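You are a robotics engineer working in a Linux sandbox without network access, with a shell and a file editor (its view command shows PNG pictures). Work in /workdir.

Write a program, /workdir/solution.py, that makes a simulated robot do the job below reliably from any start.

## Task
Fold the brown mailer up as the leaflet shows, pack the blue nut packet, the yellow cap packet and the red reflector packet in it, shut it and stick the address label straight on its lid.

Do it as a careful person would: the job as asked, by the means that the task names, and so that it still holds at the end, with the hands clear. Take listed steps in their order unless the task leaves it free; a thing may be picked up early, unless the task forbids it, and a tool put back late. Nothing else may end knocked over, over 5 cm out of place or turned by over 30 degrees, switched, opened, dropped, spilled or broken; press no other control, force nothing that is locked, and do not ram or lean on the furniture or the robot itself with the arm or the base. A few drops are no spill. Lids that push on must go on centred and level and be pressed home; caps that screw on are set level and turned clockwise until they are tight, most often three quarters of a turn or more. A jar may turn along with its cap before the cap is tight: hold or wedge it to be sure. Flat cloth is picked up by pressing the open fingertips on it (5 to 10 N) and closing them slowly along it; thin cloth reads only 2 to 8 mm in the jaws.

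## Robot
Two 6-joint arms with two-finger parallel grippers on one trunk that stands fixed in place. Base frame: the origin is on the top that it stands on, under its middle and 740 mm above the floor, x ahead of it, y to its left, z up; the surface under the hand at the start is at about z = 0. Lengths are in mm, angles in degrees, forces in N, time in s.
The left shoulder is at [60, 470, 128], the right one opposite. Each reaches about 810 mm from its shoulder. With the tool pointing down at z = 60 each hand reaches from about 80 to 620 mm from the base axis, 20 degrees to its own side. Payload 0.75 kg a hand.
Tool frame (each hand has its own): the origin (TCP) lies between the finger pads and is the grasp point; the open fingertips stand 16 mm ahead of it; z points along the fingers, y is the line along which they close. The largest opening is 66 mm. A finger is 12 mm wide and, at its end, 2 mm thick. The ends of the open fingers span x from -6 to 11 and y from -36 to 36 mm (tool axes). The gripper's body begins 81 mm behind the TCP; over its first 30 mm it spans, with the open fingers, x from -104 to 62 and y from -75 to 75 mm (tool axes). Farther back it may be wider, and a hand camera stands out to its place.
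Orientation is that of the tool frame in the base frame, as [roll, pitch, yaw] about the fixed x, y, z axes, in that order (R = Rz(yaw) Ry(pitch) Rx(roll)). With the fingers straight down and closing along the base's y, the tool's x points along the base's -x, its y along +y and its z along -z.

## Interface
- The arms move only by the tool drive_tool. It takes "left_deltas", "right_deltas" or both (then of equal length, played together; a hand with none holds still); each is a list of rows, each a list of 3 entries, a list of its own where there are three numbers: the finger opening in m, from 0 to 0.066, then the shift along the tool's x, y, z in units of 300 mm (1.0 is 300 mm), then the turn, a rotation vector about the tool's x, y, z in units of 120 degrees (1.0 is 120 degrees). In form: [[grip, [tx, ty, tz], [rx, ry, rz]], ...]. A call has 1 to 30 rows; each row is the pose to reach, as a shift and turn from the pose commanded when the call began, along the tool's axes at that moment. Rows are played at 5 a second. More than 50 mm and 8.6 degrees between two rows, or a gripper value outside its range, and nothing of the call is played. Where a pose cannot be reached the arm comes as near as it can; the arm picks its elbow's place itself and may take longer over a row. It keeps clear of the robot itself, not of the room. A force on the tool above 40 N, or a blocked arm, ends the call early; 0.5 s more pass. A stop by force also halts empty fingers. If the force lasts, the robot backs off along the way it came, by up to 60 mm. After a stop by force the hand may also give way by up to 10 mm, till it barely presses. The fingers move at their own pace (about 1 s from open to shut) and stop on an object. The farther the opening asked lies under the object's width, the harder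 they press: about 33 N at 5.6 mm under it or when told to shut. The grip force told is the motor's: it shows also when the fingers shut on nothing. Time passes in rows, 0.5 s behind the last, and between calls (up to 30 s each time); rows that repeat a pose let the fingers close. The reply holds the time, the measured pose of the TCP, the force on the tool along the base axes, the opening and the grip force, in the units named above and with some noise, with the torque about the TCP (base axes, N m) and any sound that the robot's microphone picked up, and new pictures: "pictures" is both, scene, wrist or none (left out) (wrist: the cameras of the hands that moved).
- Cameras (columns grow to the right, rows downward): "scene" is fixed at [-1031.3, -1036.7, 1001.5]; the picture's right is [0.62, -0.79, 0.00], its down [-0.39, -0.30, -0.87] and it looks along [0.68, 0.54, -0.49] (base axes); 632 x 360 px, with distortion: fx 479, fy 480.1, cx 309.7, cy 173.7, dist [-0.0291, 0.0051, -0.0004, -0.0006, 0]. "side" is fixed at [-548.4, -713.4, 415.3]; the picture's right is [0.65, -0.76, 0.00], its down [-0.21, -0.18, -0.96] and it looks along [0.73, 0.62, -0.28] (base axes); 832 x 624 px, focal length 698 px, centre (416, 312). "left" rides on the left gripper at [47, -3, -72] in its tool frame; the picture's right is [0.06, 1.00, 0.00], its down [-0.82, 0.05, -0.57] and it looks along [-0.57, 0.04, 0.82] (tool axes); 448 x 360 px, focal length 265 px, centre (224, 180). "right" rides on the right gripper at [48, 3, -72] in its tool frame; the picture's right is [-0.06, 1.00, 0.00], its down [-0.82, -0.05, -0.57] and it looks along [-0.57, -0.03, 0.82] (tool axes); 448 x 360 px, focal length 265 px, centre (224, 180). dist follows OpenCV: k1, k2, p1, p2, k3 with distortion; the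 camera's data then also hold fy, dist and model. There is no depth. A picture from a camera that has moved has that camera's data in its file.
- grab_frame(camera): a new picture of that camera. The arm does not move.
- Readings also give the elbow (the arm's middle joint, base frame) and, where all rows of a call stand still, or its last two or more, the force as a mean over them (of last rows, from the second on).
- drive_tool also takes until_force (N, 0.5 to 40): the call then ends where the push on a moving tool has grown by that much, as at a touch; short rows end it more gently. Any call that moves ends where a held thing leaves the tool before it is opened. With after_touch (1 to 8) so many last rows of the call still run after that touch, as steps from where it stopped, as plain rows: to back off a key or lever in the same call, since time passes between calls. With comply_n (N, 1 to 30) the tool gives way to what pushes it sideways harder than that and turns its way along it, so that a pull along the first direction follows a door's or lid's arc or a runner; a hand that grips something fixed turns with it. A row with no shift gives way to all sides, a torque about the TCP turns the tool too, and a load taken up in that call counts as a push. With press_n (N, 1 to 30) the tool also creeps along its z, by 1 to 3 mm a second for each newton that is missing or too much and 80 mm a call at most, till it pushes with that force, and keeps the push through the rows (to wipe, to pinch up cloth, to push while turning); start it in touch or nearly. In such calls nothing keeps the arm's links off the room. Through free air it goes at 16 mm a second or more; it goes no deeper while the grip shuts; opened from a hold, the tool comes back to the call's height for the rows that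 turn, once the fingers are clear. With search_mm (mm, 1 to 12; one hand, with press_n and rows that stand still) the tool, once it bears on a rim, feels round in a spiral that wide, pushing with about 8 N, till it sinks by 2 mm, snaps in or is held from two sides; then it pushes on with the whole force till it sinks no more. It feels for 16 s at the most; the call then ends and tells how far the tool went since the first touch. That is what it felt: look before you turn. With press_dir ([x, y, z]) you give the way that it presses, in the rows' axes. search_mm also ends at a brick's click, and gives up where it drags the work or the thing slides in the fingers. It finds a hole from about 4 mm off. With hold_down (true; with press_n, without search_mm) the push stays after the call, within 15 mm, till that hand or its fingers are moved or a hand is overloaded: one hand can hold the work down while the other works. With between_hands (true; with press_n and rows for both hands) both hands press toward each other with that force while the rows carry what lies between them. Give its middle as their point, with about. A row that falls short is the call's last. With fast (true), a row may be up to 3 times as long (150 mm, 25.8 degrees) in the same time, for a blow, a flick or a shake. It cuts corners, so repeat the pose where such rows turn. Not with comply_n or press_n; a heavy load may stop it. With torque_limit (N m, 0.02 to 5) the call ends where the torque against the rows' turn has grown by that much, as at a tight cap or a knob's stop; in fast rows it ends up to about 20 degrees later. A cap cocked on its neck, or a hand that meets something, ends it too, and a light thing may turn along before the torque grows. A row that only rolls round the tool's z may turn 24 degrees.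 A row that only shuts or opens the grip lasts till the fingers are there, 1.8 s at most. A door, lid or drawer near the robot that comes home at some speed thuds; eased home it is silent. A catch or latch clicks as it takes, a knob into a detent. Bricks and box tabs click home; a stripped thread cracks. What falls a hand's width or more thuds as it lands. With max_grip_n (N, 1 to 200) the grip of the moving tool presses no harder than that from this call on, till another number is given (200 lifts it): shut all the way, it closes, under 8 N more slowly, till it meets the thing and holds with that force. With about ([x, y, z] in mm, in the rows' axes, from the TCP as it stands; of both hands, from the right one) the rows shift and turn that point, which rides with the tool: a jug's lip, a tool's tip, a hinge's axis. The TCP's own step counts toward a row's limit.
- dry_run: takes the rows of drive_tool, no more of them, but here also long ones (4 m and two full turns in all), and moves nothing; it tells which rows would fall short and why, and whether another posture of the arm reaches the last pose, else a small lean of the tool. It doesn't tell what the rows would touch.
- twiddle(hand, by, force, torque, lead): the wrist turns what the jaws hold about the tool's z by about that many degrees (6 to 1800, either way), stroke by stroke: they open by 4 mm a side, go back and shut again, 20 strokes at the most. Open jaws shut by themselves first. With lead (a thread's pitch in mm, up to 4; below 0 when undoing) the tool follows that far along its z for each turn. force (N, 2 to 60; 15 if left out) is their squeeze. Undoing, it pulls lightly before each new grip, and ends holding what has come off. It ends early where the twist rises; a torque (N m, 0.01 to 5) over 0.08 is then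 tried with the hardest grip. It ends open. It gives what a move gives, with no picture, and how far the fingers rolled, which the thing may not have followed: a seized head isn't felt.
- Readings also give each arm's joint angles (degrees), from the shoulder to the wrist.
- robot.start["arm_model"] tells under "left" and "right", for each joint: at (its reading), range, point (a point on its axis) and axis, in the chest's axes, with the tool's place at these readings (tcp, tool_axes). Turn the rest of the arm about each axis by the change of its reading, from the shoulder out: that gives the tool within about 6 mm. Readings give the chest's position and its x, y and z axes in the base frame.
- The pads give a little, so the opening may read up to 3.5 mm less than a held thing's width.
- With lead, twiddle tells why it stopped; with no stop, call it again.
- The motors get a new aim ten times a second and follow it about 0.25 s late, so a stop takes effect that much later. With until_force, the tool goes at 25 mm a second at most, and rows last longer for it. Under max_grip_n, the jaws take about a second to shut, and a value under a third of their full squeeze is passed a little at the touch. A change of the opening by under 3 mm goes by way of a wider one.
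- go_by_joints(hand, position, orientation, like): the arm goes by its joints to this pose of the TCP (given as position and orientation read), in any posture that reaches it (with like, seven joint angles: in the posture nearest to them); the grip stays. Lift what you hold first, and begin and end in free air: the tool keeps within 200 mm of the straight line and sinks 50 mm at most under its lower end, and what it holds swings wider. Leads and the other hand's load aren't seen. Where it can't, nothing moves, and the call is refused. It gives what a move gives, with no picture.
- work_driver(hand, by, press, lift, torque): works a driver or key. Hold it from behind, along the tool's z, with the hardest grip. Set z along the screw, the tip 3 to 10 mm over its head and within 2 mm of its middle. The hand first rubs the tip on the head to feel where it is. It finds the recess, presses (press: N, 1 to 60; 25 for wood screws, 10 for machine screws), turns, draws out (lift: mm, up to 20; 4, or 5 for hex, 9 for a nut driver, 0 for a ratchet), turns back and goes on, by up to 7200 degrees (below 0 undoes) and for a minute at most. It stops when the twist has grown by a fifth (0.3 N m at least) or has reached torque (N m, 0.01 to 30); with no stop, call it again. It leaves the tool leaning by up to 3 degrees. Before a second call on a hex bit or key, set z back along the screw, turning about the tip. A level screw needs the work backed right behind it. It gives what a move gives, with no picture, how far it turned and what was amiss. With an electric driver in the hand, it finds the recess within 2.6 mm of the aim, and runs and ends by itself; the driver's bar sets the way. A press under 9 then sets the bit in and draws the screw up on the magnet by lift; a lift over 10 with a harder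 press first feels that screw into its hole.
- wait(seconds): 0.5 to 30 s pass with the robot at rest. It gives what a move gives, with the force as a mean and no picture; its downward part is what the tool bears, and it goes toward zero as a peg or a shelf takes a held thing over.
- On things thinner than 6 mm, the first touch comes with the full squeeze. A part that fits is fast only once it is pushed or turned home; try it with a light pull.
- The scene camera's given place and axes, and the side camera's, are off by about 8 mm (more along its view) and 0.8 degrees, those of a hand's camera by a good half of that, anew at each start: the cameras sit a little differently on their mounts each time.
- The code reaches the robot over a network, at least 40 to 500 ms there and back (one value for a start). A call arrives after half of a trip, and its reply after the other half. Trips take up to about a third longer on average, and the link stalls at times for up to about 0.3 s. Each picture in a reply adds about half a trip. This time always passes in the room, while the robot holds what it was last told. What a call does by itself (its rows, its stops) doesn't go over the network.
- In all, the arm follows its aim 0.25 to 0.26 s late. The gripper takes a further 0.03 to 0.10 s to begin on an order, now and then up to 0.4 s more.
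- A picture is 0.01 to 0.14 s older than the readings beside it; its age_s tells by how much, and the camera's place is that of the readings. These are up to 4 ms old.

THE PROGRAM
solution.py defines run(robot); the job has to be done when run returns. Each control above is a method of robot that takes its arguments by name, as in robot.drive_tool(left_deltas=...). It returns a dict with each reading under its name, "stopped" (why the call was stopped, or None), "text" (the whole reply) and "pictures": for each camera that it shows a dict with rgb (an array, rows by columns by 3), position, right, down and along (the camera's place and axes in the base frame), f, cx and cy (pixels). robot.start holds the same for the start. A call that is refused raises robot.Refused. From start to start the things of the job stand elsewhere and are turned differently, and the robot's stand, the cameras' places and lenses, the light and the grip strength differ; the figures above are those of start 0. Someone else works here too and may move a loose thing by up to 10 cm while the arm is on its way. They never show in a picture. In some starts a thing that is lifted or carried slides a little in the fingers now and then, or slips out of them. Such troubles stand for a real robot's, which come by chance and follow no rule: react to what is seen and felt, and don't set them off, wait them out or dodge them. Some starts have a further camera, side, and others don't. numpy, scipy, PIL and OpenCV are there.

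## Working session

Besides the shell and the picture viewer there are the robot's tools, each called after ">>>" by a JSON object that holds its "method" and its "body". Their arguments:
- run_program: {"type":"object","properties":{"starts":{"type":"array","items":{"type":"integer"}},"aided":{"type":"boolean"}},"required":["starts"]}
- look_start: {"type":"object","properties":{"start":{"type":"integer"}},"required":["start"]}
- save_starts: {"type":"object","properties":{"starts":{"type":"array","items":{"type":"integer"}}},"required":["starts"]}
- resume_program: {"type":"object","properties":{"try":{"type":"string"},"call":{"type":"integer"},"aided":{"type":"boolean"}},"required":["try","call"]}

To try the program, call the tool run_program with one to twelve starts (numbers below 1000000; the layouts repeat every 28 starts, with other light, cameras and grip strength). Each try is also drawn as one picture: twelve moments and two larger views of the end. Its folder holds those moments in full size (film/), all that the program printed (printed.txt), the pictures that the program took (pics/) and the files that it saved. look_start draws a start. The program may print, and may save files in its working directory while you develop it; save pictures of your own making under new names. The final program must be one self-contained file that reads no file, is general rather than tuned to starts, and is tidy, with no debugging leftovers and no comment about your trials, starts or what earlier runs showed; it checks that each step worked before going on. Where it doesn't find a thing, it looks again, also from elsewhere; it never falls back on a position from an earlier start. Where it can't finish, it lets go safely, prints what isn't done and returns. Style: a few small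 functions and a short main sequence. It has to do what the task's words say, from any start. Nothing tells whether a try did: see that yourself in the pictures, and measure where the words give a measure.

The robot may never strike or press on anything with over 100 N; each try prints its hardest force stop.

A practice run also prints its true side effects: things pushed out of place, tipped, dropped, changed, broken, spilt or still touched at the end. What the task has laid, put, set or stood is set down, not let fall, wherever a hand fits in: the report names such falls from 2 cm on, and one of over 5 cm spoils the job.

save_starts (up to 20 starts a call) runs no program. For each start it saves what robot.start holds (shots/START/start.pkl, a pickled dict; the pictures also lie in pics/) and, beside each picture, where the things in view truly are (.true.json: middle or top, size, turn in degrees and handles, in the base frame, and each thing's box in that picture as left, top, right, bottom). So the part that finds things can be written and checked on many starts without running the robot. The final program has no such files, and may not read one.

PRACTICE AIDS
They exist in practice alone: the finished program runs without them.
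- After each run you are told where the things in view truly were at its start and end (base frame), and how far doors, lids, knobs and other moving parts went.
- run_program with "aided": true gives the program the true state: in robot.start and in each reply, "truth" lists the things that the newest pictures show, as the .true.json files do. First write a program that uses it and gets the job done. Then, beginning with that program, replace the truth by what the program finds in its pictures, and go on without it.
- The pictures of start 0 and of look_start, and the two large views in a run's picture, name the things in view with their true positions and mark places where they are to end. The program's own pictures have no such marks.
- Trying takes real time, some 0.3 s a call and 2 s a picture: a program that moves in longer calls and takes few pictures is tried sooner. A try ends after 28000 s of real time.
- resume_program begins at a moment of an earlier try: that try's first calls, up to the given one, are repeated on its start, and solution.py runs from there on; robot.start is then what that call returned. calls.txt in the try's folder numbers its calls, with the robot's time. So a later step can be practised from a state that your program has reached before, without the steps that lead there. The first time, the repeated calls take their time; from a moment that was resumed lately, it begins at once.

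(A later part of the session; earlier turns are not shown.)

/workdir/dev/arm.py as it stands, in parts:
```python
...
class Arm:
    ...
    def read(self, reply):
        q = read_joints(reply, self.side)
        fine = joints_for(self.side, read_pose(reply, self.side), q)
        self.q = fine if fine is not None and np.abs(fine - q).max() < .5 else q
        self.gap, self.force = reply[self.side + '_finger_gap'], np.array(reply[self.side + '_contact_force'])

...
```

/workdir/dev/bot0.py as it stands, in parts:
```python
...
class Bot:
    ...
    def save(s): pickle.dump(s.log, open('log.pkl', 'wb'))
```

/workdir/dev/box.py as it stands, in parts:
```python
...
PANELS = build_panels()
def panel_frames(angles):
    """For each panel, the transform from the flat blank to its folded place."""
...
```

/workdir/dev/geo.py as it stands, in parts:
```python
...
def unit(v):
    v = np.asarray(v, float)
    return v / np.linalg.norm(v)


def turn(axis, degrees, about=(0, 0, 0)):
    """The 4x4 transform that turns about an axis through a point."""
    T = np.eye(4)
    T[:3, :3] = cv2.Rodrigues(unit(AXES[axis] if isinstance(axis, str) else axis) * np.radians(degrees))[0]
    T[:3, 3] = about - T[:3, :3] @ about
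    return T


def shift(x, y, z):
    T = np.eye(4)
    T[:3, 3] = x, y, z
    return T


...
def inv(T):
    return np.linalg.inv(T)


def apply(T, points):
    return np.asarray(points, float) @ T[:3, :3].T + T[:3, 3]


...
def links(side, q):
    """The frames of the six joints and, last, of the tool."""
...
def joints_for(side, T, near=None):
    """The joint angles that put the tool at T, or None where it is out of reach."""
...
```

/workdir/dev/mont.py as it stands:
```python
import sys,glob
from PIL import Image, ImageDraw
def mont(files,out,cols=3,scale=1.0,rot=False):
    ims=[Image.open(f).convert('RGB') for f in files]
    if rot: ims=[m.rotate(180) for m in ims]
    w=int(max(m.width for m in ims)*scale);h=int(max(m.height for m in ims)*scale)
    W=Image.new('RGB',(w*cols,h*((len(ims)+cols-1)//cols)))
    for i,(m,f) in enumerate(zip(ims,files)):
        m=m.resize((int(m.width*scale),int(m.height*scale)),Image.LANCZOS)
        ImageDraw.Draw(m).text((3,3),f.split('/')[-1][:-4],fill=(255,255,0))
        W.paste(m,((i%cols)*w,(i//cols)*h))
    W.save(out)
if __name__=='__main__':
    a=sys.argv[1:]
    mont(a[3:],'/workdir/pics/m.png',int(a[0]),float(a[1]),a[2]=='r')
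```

```bash
cd /workdir; cat dev/rect.py | head -40; ls runs/003_start0/pics runs/005_start0/pics | head -80; python3 -c "
from PIL import Image
print(Image.open('pics/m2.png').size)"
```

```text
import numpy as np,cv2,json
from scipy.spatial.transform import Rotation as Rot
P='runs/003_start0/pics/'
K=np.array([[264.7,0,224],[0,264.7,180],[0,0,1.]])
def uv(p,off): return [447.5-((p[0]-off[0]+.5)/2-.5)-.5+0.5, 359.5-((p[1]-off[1]+.5)/2-.5)-.5+0.5]
picks={'014':((0,0),[((553,224),(225,-87)),((254,242),(225,87)),((566,408),(115.5,-87)),((265,430),(115.5,87)),((587,509),(56.5,-98)),((259,531),(56.5,98)),((694,503),(56.5,-157)),((601,705),(-56.5,-98))]),
'016':((896,0),[((1477,181),(115.5,-87)),((1177,204),(115.5,87)),((1499,282),(56.5,-98)),((1172,306),(56.5,98)),((1513,479),(-56.5,-98)),((1187,505),(-56.5,98)),((1163,17),(225,87))]),
'017':((0,720),[((430,805),(115.5,-87)),((461,951),(56.5,-98)),((479,1237),(-56.5,-98)),((613,942),(56.5,-157)),((629,1226),(-56.5,-157)),((17,1267),(-56.5,98))]),
'018':((896,720),[((1328,864),(225,-87)),((1345,1131),(115.5,-87)),((1374,1273),(56.5,-98)),((1524,1265),(56.5,-157)),((912,1157),(115.5,87)),((905,1303),(56.5,98))])}
out=[]
for n,(off,pp) in picks.items():
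    im=cv2.imread(P+n+'_left.png'); c=json.load(open(P+n+'_left.json'))
    I=np.array([uv(a,off) for a,b in pp]); O=np.array([[*b,3] for a,b in pp],float)
    ok,rv,tv=cv2.solvePnP(O,I,K,None,flags=cv2.SOLVEPNP_ITERATIVE)
    pr=cv2.projectPoints(O,rv,tv,K,None)[0][:,0]; print(n,np.abs(pr-I).max())
    R=cv2.Rodrigues(rv)[0]; C=-R.T@tv[:,0]
    a=np.radians(7); M=np.array([[np.cos(a),-np.sin(a),0],[np.sin(a),np.cos(a),0],[0,0,1]])
    Cw=M@C+[102,191,0]; Rw=M@R.T; Rn=np.array([c['right'],c['down'],c['along']]).T
    print(' cam true-read',(Cw-c['position']).round(1),np.degrees(Rot.from_matrix(Rw@Rn.T).as_rotvec()).round(2))
    s=3
    X,Y=np.meshgrid(290-np.arange(420*s)/s,10-np.arange(250*s)/s,indexing='ij')
    q=(np.stack([X,Y,X*0+3],-1)@R.T+tv[:,0])@K.T
    r=cv2.remap(im,(q[...,0]/q[...,2]-.5+.5).astype('f4'),(q[...,1]/q[...,2]).astype('f4'),cv2.INTER_CUBIC)
    out.append(r)
good=lambda r:(r.max(2)>70)
A=np.where(good(out[3])[...,None],out[3],out[0]);B=np.where(good(out[2])[...,None],out[2],out[1])
W=np.hstack([A,B])
for k in (0,750):
  for x in range(-120,290,20):
    cv2.line(W,(k,(290-x)*3),(k+749,(290-x)*3),(255,0,0),1) if x%20==0 else 0
    cv2.putText(W,str(x),(k,(290-x)*3-2),0,.45,(0,0,255),1)
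  for y in range(0,-240,-20):
    cv2.line(W,(k+(10-y)*3,0),(k+(10-y)*3,1259),(255,0,0),1); cv2.putText(W,str(-y),(k+(10-y)*3+2,12),0,.45,(0,0,255),1)
W=cv2.addWeighted(W,.5,np.hstack([A,B]),.5,0)
cv2.imwrite('pics/m.png',W)
runs/003_start0/pics:
000_left.json
000_left.png
000_right.json
000_right.png
000_scene.json
000_scene.png
000_side.json
000_side.png
001_left.json
001_left.png
002_left.json
002_left.png
003_left.json
003_left.png
004_left.json
004_left.png
006_left.json
006_left.png
007_left.json
007_left.png
008_left.json
008_left.png
009_left.json
009_left.png
011_left.json
011_left.png
012_left.json
012_left.png
013_left.json
013_left.png
014_left.json
014_left.png
016_left.json
016_left.png
017_left.json
017_left.png
018_left.json
018_left.png

runs/005_start0/pics:
000_left.json
000_left.png
000_right.json
000_right.png
000_scene.json
000_scene.png
000_side.json
000_side.png
(1896, 1440)
```

```bash
cd /workdir; python3 dev/mont.py 3 1.3 r runs/003_start0/pics/00[1-9]_left.png runs/003_start0/pics/011_left.png
```

```text
(no output)
```

View /workdir/pics/m.png

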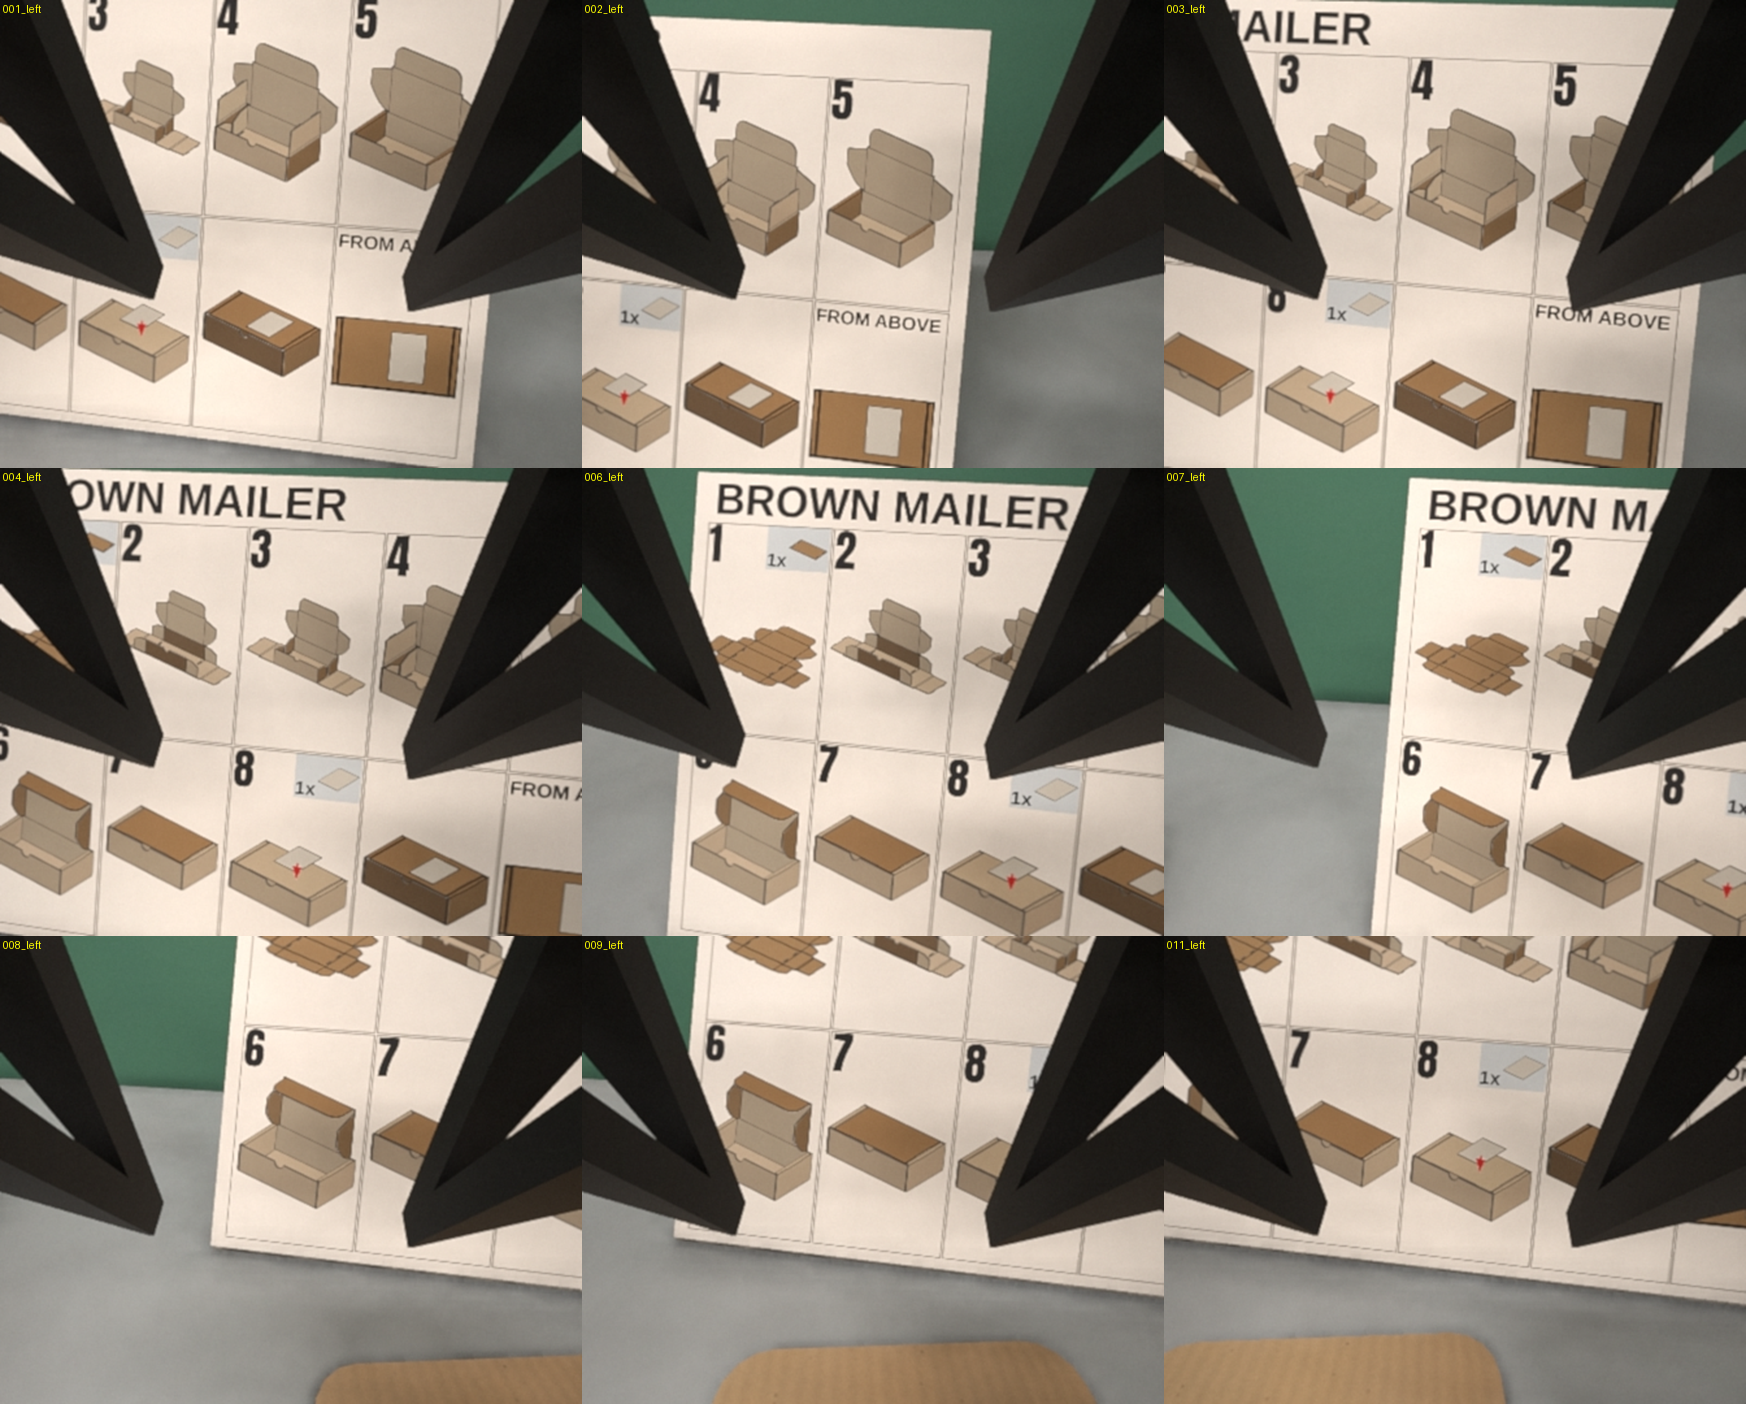

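```bash
cd /workdir; python3 dev/mont.py 3 1.0 n start0/pics/000_scene.png runs/023_start0/film/0[2-6]*.png; python3 -c "
from PIL import Image
import glob
for f in glob.glob('runs/023_start0/film/*')[:2]: print(Image.open(f).size)"; cat runs/023_start0/calls.txt | head -8
```

```text
(640, 400)
(640, 400)
1 2.6 s drive_tool
2 6.5 s drive_tool
3 7.8 s drive_tool
4 10.0 s drive_tool
5 11.2 s drive_tool
6 13.3 s drive_tool
7 16.1 s drive_tool
8 17.6 s drive_tool
```

View /workdir/pics/m.png

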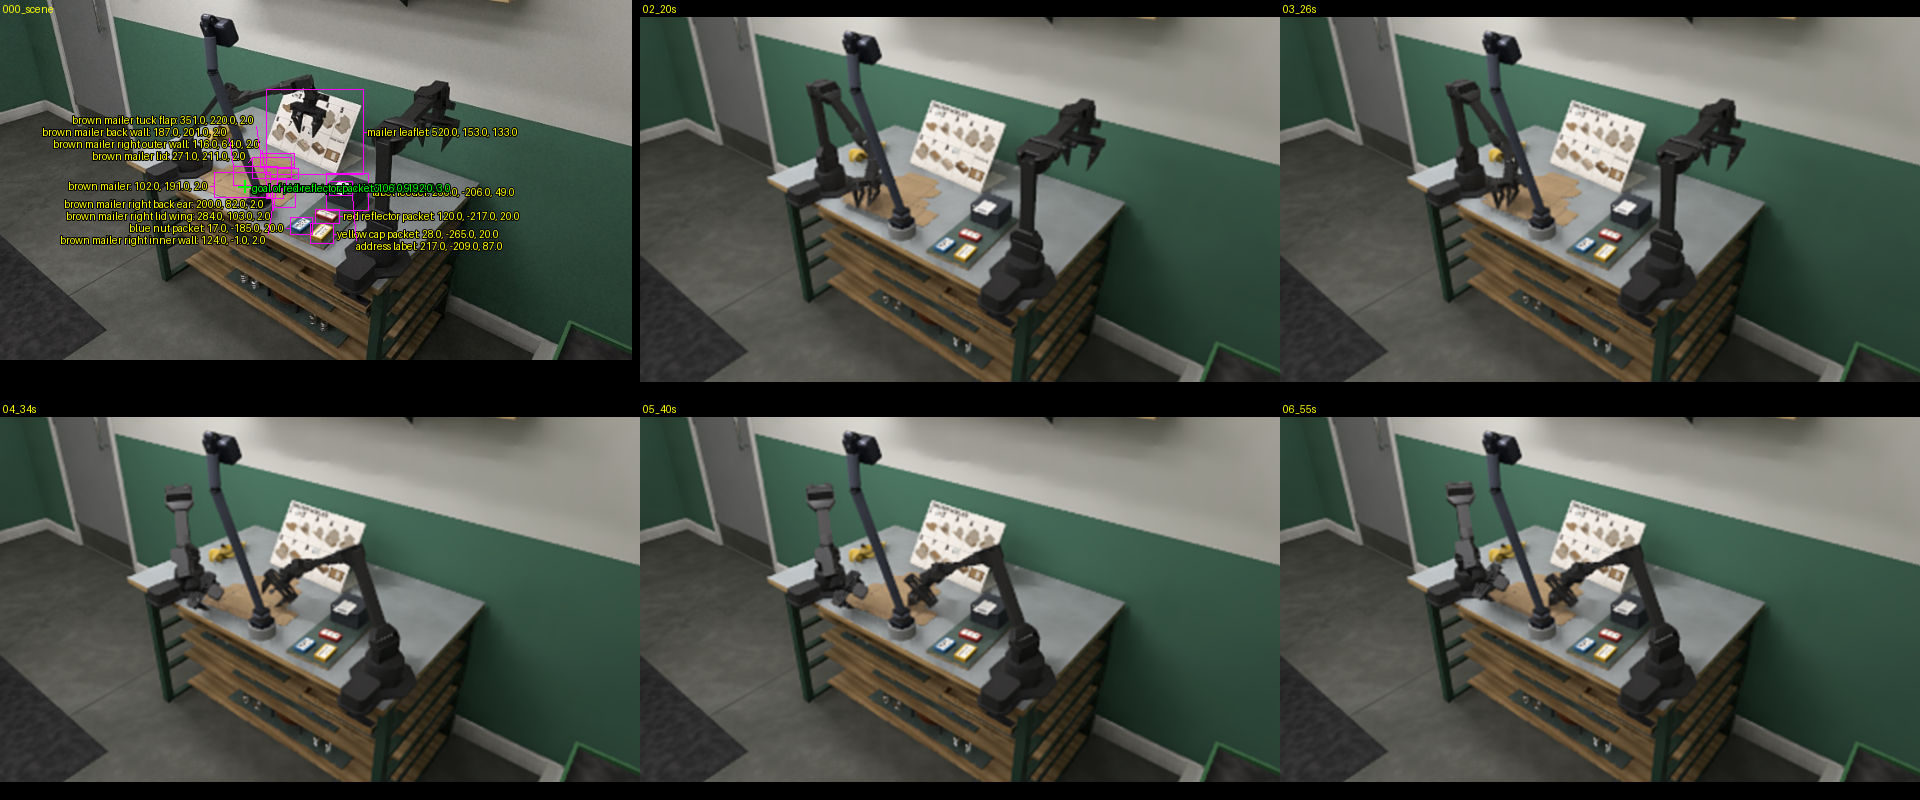

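```bash
cd /workdir; python3 - <<'E'
import numpy as np,json,pickle
s=pickle.load(open('shots/0/start.pkl','rb'))
def bp(cam,u,v,axis,val):
    p=s['pictures'][cam]; d=np.array(p['right'])*(u-p['cx'])/p['f']+np.array(p['down'])*(v-p['cy'])/p['f']+np.array(p['along'])
    o=np.array(p['position']); return (o+d*(val-o[axis])/d[axis]).round()
from PIL import Image
im=Image.fromarray(s['pictures']['side']['rgb']).crop((0,230,420,450)).resize((1680,880),Image.LANCZOS).point(lambda v:min(255,int(255*(v/255)**.6)))
im.save('pics/m.png')
for u,v in((214,72),(215,30),(258,213)): print(bp('scene',u,v,1,0))
for u,v in((145,0),(215,200),(268,345),(278,360)): print(bp('side',u,v,1,0))
E
```

```text
[-156.    0.  582.]
[-137.    0.  696.]
[-18.   0.  24.]
[-139.    0.  521.]
[-75.   0. 312.]
[-13.   0. 116.]
[ 2.  0. 90.]
```

View /workdir/pics/m.png

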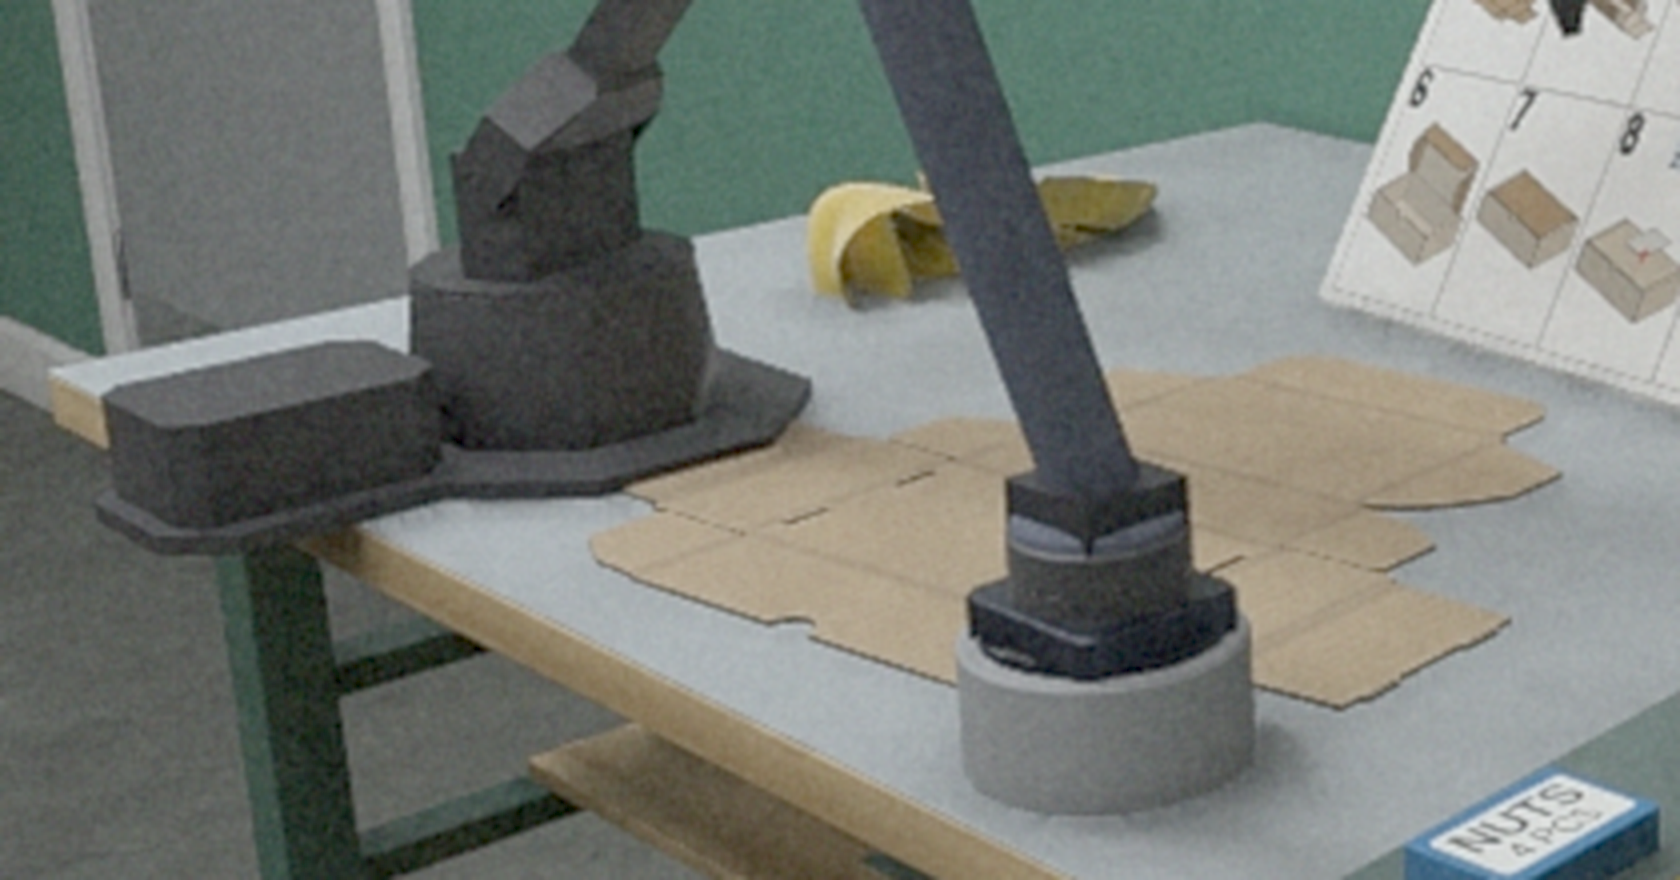

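```bash
cd /workdir
cat > dev/chk.py <<'E'
import numpy as np, cv2
from scipy.spatial import ConvexHull
from itertools import product
for f in ('geo','box','arm'): exec(open(f'/workdir/dev/{f}.py').read())
class Hull:
    def __init__(s, pts):
        pts=np.array(pts,float); h=ConvexHull(pts); s.v=pts[h.vertices]; s.eq=np.unique(h.equations.round(4),axis=0)
        s.faces=[]
        P=[]
        for e in s.eq:
            f=s.v[np.abs(s.v@e[:3]+e[3])<.1]
            if len(f)<3: continue
            c=f.mean(0); a=unit(f[0]-c); b=np.cross(e[:3],a); f=f[np.argsort(np.arctan2((f-c)@b,(f-c)@a))]; s.faces.append(f)
            for p,q in zip(f,np.roll(f,1,0)):
                P+=list(np.linspace(p,q,int(np.linalg.norm(p-q)/5)+2))
        s.p=np.unique(np.round(P,1),axis=0); s.c=s.v.mean(0); s.r=np.linalg.norm(s.v-s.c,axis=1).max()
def cube(x,y,z): return Hull(list(product(x,y,z)))
def cyl(r,z0,z1): return Hull([(r*np.cos(a),r*np.sin(a),z) for a in np.arange(12)*np.pi/6 for z in (z0,z1)])
FING=Hull([(x,y,16.3) for x in(-1.5,8.3) for y in(0,2)]+[(x,y,-39) for x in(-23,30) for y in(4.3,30)]+[(x,y,-81) for x in(-23,30) for y in(7,26)])
HANDP={'rail':cube((-30,30),(-73,73),(-100,-81)),'motor':cube((-28,28),(-38,38),(-215,-100)),'bracket':cube((-108,-28),(-25,25),(-133,-90)),'cam':cube((38,62),(-24,24),(-95,-65))}
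FORE=cyl(27,0,300); UPPER=cyl(32,0,306)
WORLD={'foot':(cyl(50,0,45),shift(-10,0,0)),'block':(cyl(38,45,115),shift(-10,0,0)),'bar':(cyl(22,0,500),shift(-10,0,110)@turn('y',-17.5)),
 'lbase':(cyl(75,0,165),shift(60,470,0)),'lbase2':(cube((-150,160),(-95,95),(6,14)),shift(60,470,0)),'lbox':(cube((-200,-70),(-55,55),(6,65)),shift(60,470,0)),'rbase':(cyl(75,0,165),shift(60,-470,0)),
 'leaflet':(Hull([(x,y,z) for y in(-100,400) for x,z in((400,0),(593,265),(593,0))]),np.eye(4)),
 'board':(cube((-40,360),(-320,-73),(0,12)),np.eye(4)),'feeder':(cube((190,345),(-300,-100),(0,87)),np.eye(4))}
PH={n:Hull([(x,y,z) for x,y in p[3] for z in(0,3)]) for n,p in PANELS.items()}
def hand_parts(T,g,side=None,near=None):
    d={k:(h,T) for k,h in HANDP.items()}
    d['f+']=(FING,T@shift(0,g/2,0)); d['f-']=(FING,T@np.diag([1,-1,1,1.])@shift(0,g/2,0))
    q=joints_for(side,T,near) if side else None
    if q is not None:
        F=links(side,q); d['fore']=(FORE,F[3]); d['upper']=(UPPER,F[1]@turn('y',11.2))
    return d,q
def box_parts(B,ang): return {n:(PH[n],B@F) for n,F in panel_frames(ang).items()}
def dist(a,b):
    (h,T),(k,U)=a,b
    d=np.linalg.norm(apply(T,h.c)-apply(U,k.c))-h.r-k.r
    if d>40: return d
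    M=inv(U)@T
    return min((apply(M,h.p)@k.eq[:,:3].T+k.eq[:,3]).max(1).min(),(apply(inv(M),k.p)@h.eq[:,:3].T+h.eq[:,3]).max(1).min())
def near_pairs(A,Bp,lim,tag=''):
    return {f'{tag}{a}/{b}':round(d) for a in A for b in Bp if (d:=dist(A[a],Bp[b]))<lim}
def check(hands,B=None,ang={},lim=12,fl=3,near={}):
    """hands: {side:(T,gap)}"""
    out={}; P={}; Q={}
    for s,(T,g) in hands.items():
        P[s],Q[s]=hand_parts(T,g,s,near.get(s)); t=s[0].upper()+':'
        if Q[s] is None: out[t+'UNREACH']=0
        out.update(near_pairs({k:v for k,v in P[s].items() if k!='upper'},WORLD,lim+8,t))
        for k,(h,U) in P[s].items():
            z=apply(U,h.v)[:,2].min()
            if z<(lim if k[:2] not in('f+','f-') else 0): out[t+k+'/table']=round(z)
        if B is not None:
            bp=box_parts(B,ang)
            out.update(near_pairs({k:v for k,v in P[s].items() if k not in('f+','f-')},bp,lim,t))
            out.update(near_pairs({k:P[s][k] for k in('f+','f-')},bp,fl,t))
    if len(P)==2: out.update(near_pairs(P['left'],P['right'],lim+10,'LR:'))
    if B is not None: out.update({k:v for k,v in near_pairs(box_parts(B,ang),{k:v for k,v in WORLD.items() if k!='lbase2'},5,'box:').items()})
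    return out,Q
def draw(hands,B=None,ang={},az=225,el=35,centre=None,scale=1.1,size=(480,400),world=True):
    parts=[]
    for s,(T,g) in hands.items(): parts+=[(v,(90,90,200) if s=='left' else (90,170,90)) for k,v in hand_parts(T,g,s)[0].items() if k!='upper']
    if B is not None: parts+=[(v,(215,170,110)) for v in box_parts(B,ang).values()]
    if world: parts+=[(v,(170,170,170)) for k,v in WORLD.items() if k in('foot','block','lbase','leaflet','board','feeder')]
    V=(turn('z',az+90)@turn('x',90-el))[:3,:3]; c=np.array(centre if centre is not None else B[:3,3]+(20,0,70))
    img=np.full((size[1],size[0],3),245,np.uint8); zb=np.full(img.shape[:2],-1e9); yy,xx=np.mgrid[:size[1],:size[0]]
    for (h,T),col in parts:
        for f in h.faces:
            p=(apply(T,f)-c)@V*scale*(1,-1,1)+(size[0]/2,size[1]/2,0); n=np.cross(p[1]-p[0],p[2]-p[0])
            if abs(n[2])<1e-3: continue
            m=np.zeros(zb.shape,np.uint8); pi=np.round(p[:,:2]).astype(np.int32); cv2.fillConvexPoly(m,pi,1); cv2.polylines(m,[pi],True,2)
            z=np.clip(p[0,2]-(n[0]*(xx-p[0,0])+n[1]*(yy-p[0,1]))/n[2],p[:,2].min(),p[:,2].max()); k=(m>0)&(z>zb); zb[k]=z[k]
            img[k]=np.array(col)*(.55+.45*abs(unit(n)[2])); img[k&(m==2)]=np.array(col)*.4
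    return img
def sheet(ims,cols=4):
    ims=ims+[ims[0]*0]*(-len(ims)%cols)
    cv2.imwrite('/workdir/pics/m.png',np.vstack([np.hstack(ims[i:i+cols]) for i in range(0,len(ims),cols)])[...,::-1])
E
python3 - <<'E'
import json,glob,numpy as np
for n in range(28):
    th={}
    for f in glob.glob(f'/workdir/shots/{n}/pics/*.true.json'):
        for t in json.load(open(f))['things']: th[t['name']]=t
    m=th['brown mailer']; l=th.get('mailer leaflet'); fd=th['label feeder']
    a=np.radians(l['yaw']); u=np.array([np.cos(a),np.sin(a)]); v=np.array([-u[1],u[0]]); c=np.array(l['centre'][:2])-v*96.5
    oth=[(k,t['centre']) for k,t in th.items() if not k.startswith(('brown','mailer','label','address')) and 'packet' not in k]
    print(n,m['centre'][:2],m['yaw']+90,'leaf foot',(c-u*210).round(),(c+u*210).round(),'feeder',fd['centre'][:2],fd['yaw'],oth)
E
```

```text
0 [102.0, 191.0] 7.0 leaf foot [438. 369.] [409. -50.] feeder [260.0, -206.0] -85.0 []
1 [115.0, 213.0] 8.0 leaf foot [402. 379.] [409. -41.] feeder [254.0, -164.0] -91.0 [('spares board', [143.0, -161.0, 6.0])]
2 [106.0, 217.0] 1.0 leaf foot [371. 417.] [415.  -1.] feeder [271.0, -183.0] -94.0 [('spares board', [160.0, -175.0, 6.0])]Traceback (most recent call last):
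  File "<stdin>", line 7, in <module>
TypeError: 'NoneType' object is not subscriptable
```

```bash
cd /workdir; python3 - <<'E'
import json,glob,numpy as np
for n in range(3,28):
    th={}
    for f in glob.glob(f'/workdir/shots/{n}/pics/*.true.json'):
        for t in json.load(open(f))['things']: th[t['name']]=t
    m=th['brown mailer']; l=th.get('mailer leaflet'); fd=th['label feeder']; s=''
    if l:
        a=np.radians(l['yaw']); u=np.array([np.cos(a),np.sin(a)]); v=np.array([-u[1],u[0]]); c=np.array(l['centre'][:2])-v*96.5
        s=f"{(c-u*210).round()}{(c+u*210).round()}"
    b=th.get('spares board')
    oth=[k for k,t in th.items() if not k.startswith(('brown','mailer','label','address','spares b')) and 'packet' not in k]
    print(n,*map(int,m['centre'][:2]),int(m['yaw']+90),s,'fd',*map(int,fd['centre'][:2]),int(fd['yaw']+90),b and (b['centre'][:2],b['yaw']),oth or '')
E
python3 - <<'E'
from PIL import Image, ImageDraw
import glob
W=Image.new('RGB',(7*270,4*230))
for n in range(28):
    f=glob.glob(f'/workdir/shots/{n}/pics/*scene.png')[0]
    m=Image.open(f).convert('RGB').crop((120,60,480,340)).resize((270,210),Image.LANCZOS); ImageDraw.Draw(m).text((3,3),str(n),fill=(255,255,0)); W.paste(m,(n%7*270,n//7*230))
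W.save('/workdir/pics/m.png')
E
```

```text
3 120 162 18  fd 289 -261 -18 ([183.0, -226.0], -108.0) 
4 84 196 -16 [406. 334.][406. -86.] fd 272 -224 -2 None ['yellow cloth']
5 56 177 -7 [444. 383.][385. -33.] fd 262 -174 1 ([151.0, -176.0], -89.0) 
6 107 201 7 [380. 402.][460. -11.] fd 294 -242 -9 None 
7 76 183 -18 [420. 398.][442. -22.] fd 275 -188 6 ([165.0, -200.0], -84.0) 
8 78 177 -18 [431. 337.][416. -83.] fd 263 -262 -13 ([155.0, -238.0], -103.0) ['yellow cloth']
9 65 182 26 [390. 362.][484. -47.] fd 293 -162 -1 ([182.0, -159.0], -91.0) 
10 60 219 -30 [349. 397.][450. -10.] fd 288 -157 3 ([177.0, -164.0], -87.0) 
11 103 177 -38 [445. 352.][379. -63.] fd 286 -229 -5 ([175.0, -220.0], -95.0) ['yellow cloth']
12 78 215 -21 [353. 364.][462. -42.] fd 263 -182 0 ([152.0, -183.0], -90.0) 
13 118 184 22  fd 251 -171 2 ([140.0, -175.0], -88.0) 
14 64 181 -17 [414. 321.][378. -98.] fd 256 -215 -6 ([145.0, -204.0], -96.0) 
15 64 214 11 [438. 342.][416. -78.] fd 249 -200 4 ([139.0, -207.0], -86.0) 
16 86 177 -18 [443. 439.][377.  24.] fd 262 -228 -8 None 
17 66 217 -7 [426. 475.][390.  56.] fd 272 -209 -2 ([161.0, -205.0], -92.0) 
18 95 166 13 [503. 372.][373. -28.] fd 245 -158 -1 None 
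19 121 184 -28 [389. 369.][490. -38.] fd 258 -203 -10 ([148.0, -184.0], -100.0) 
20 44 206 12 [417. 369.][410. -51.] fd 271 -201 -11 ([162.0, -181.0], -101.0) 
21 106 168 4 [406. 447.][413.  27.] fd 276 -160 -1 ([165.0, -158.0], -91.0) 
22 107 211 -16 [374. 355.][483. -51.] fd 281 -202 -1 ([170.0, -200.0], -91.0) 
23 64 218 -16 [426. 368.][419. -52.] fd 256 -220 -3 ([145.0, -215.0], -93.0) 
24 91 179 -27 [373. 340.][460. -70.] fd 258 -162 0 ([147.0, -162.0], -90.0) 
25 108 187 -37 [474. 409.][401.  -5.] fd 273 -172 1 ([162.0, -174.0], -89.0) 
26 104 212 -25 [464. 340.][377. -70.] fd 263 -226 -2 ([152.0, -221.0], -92.0) 
27 58 210 -1 [430. 320.][379. -97.] fd 250 -244 -5 ([139.0, -234.0], -95.0) ['yellow cloth']
```

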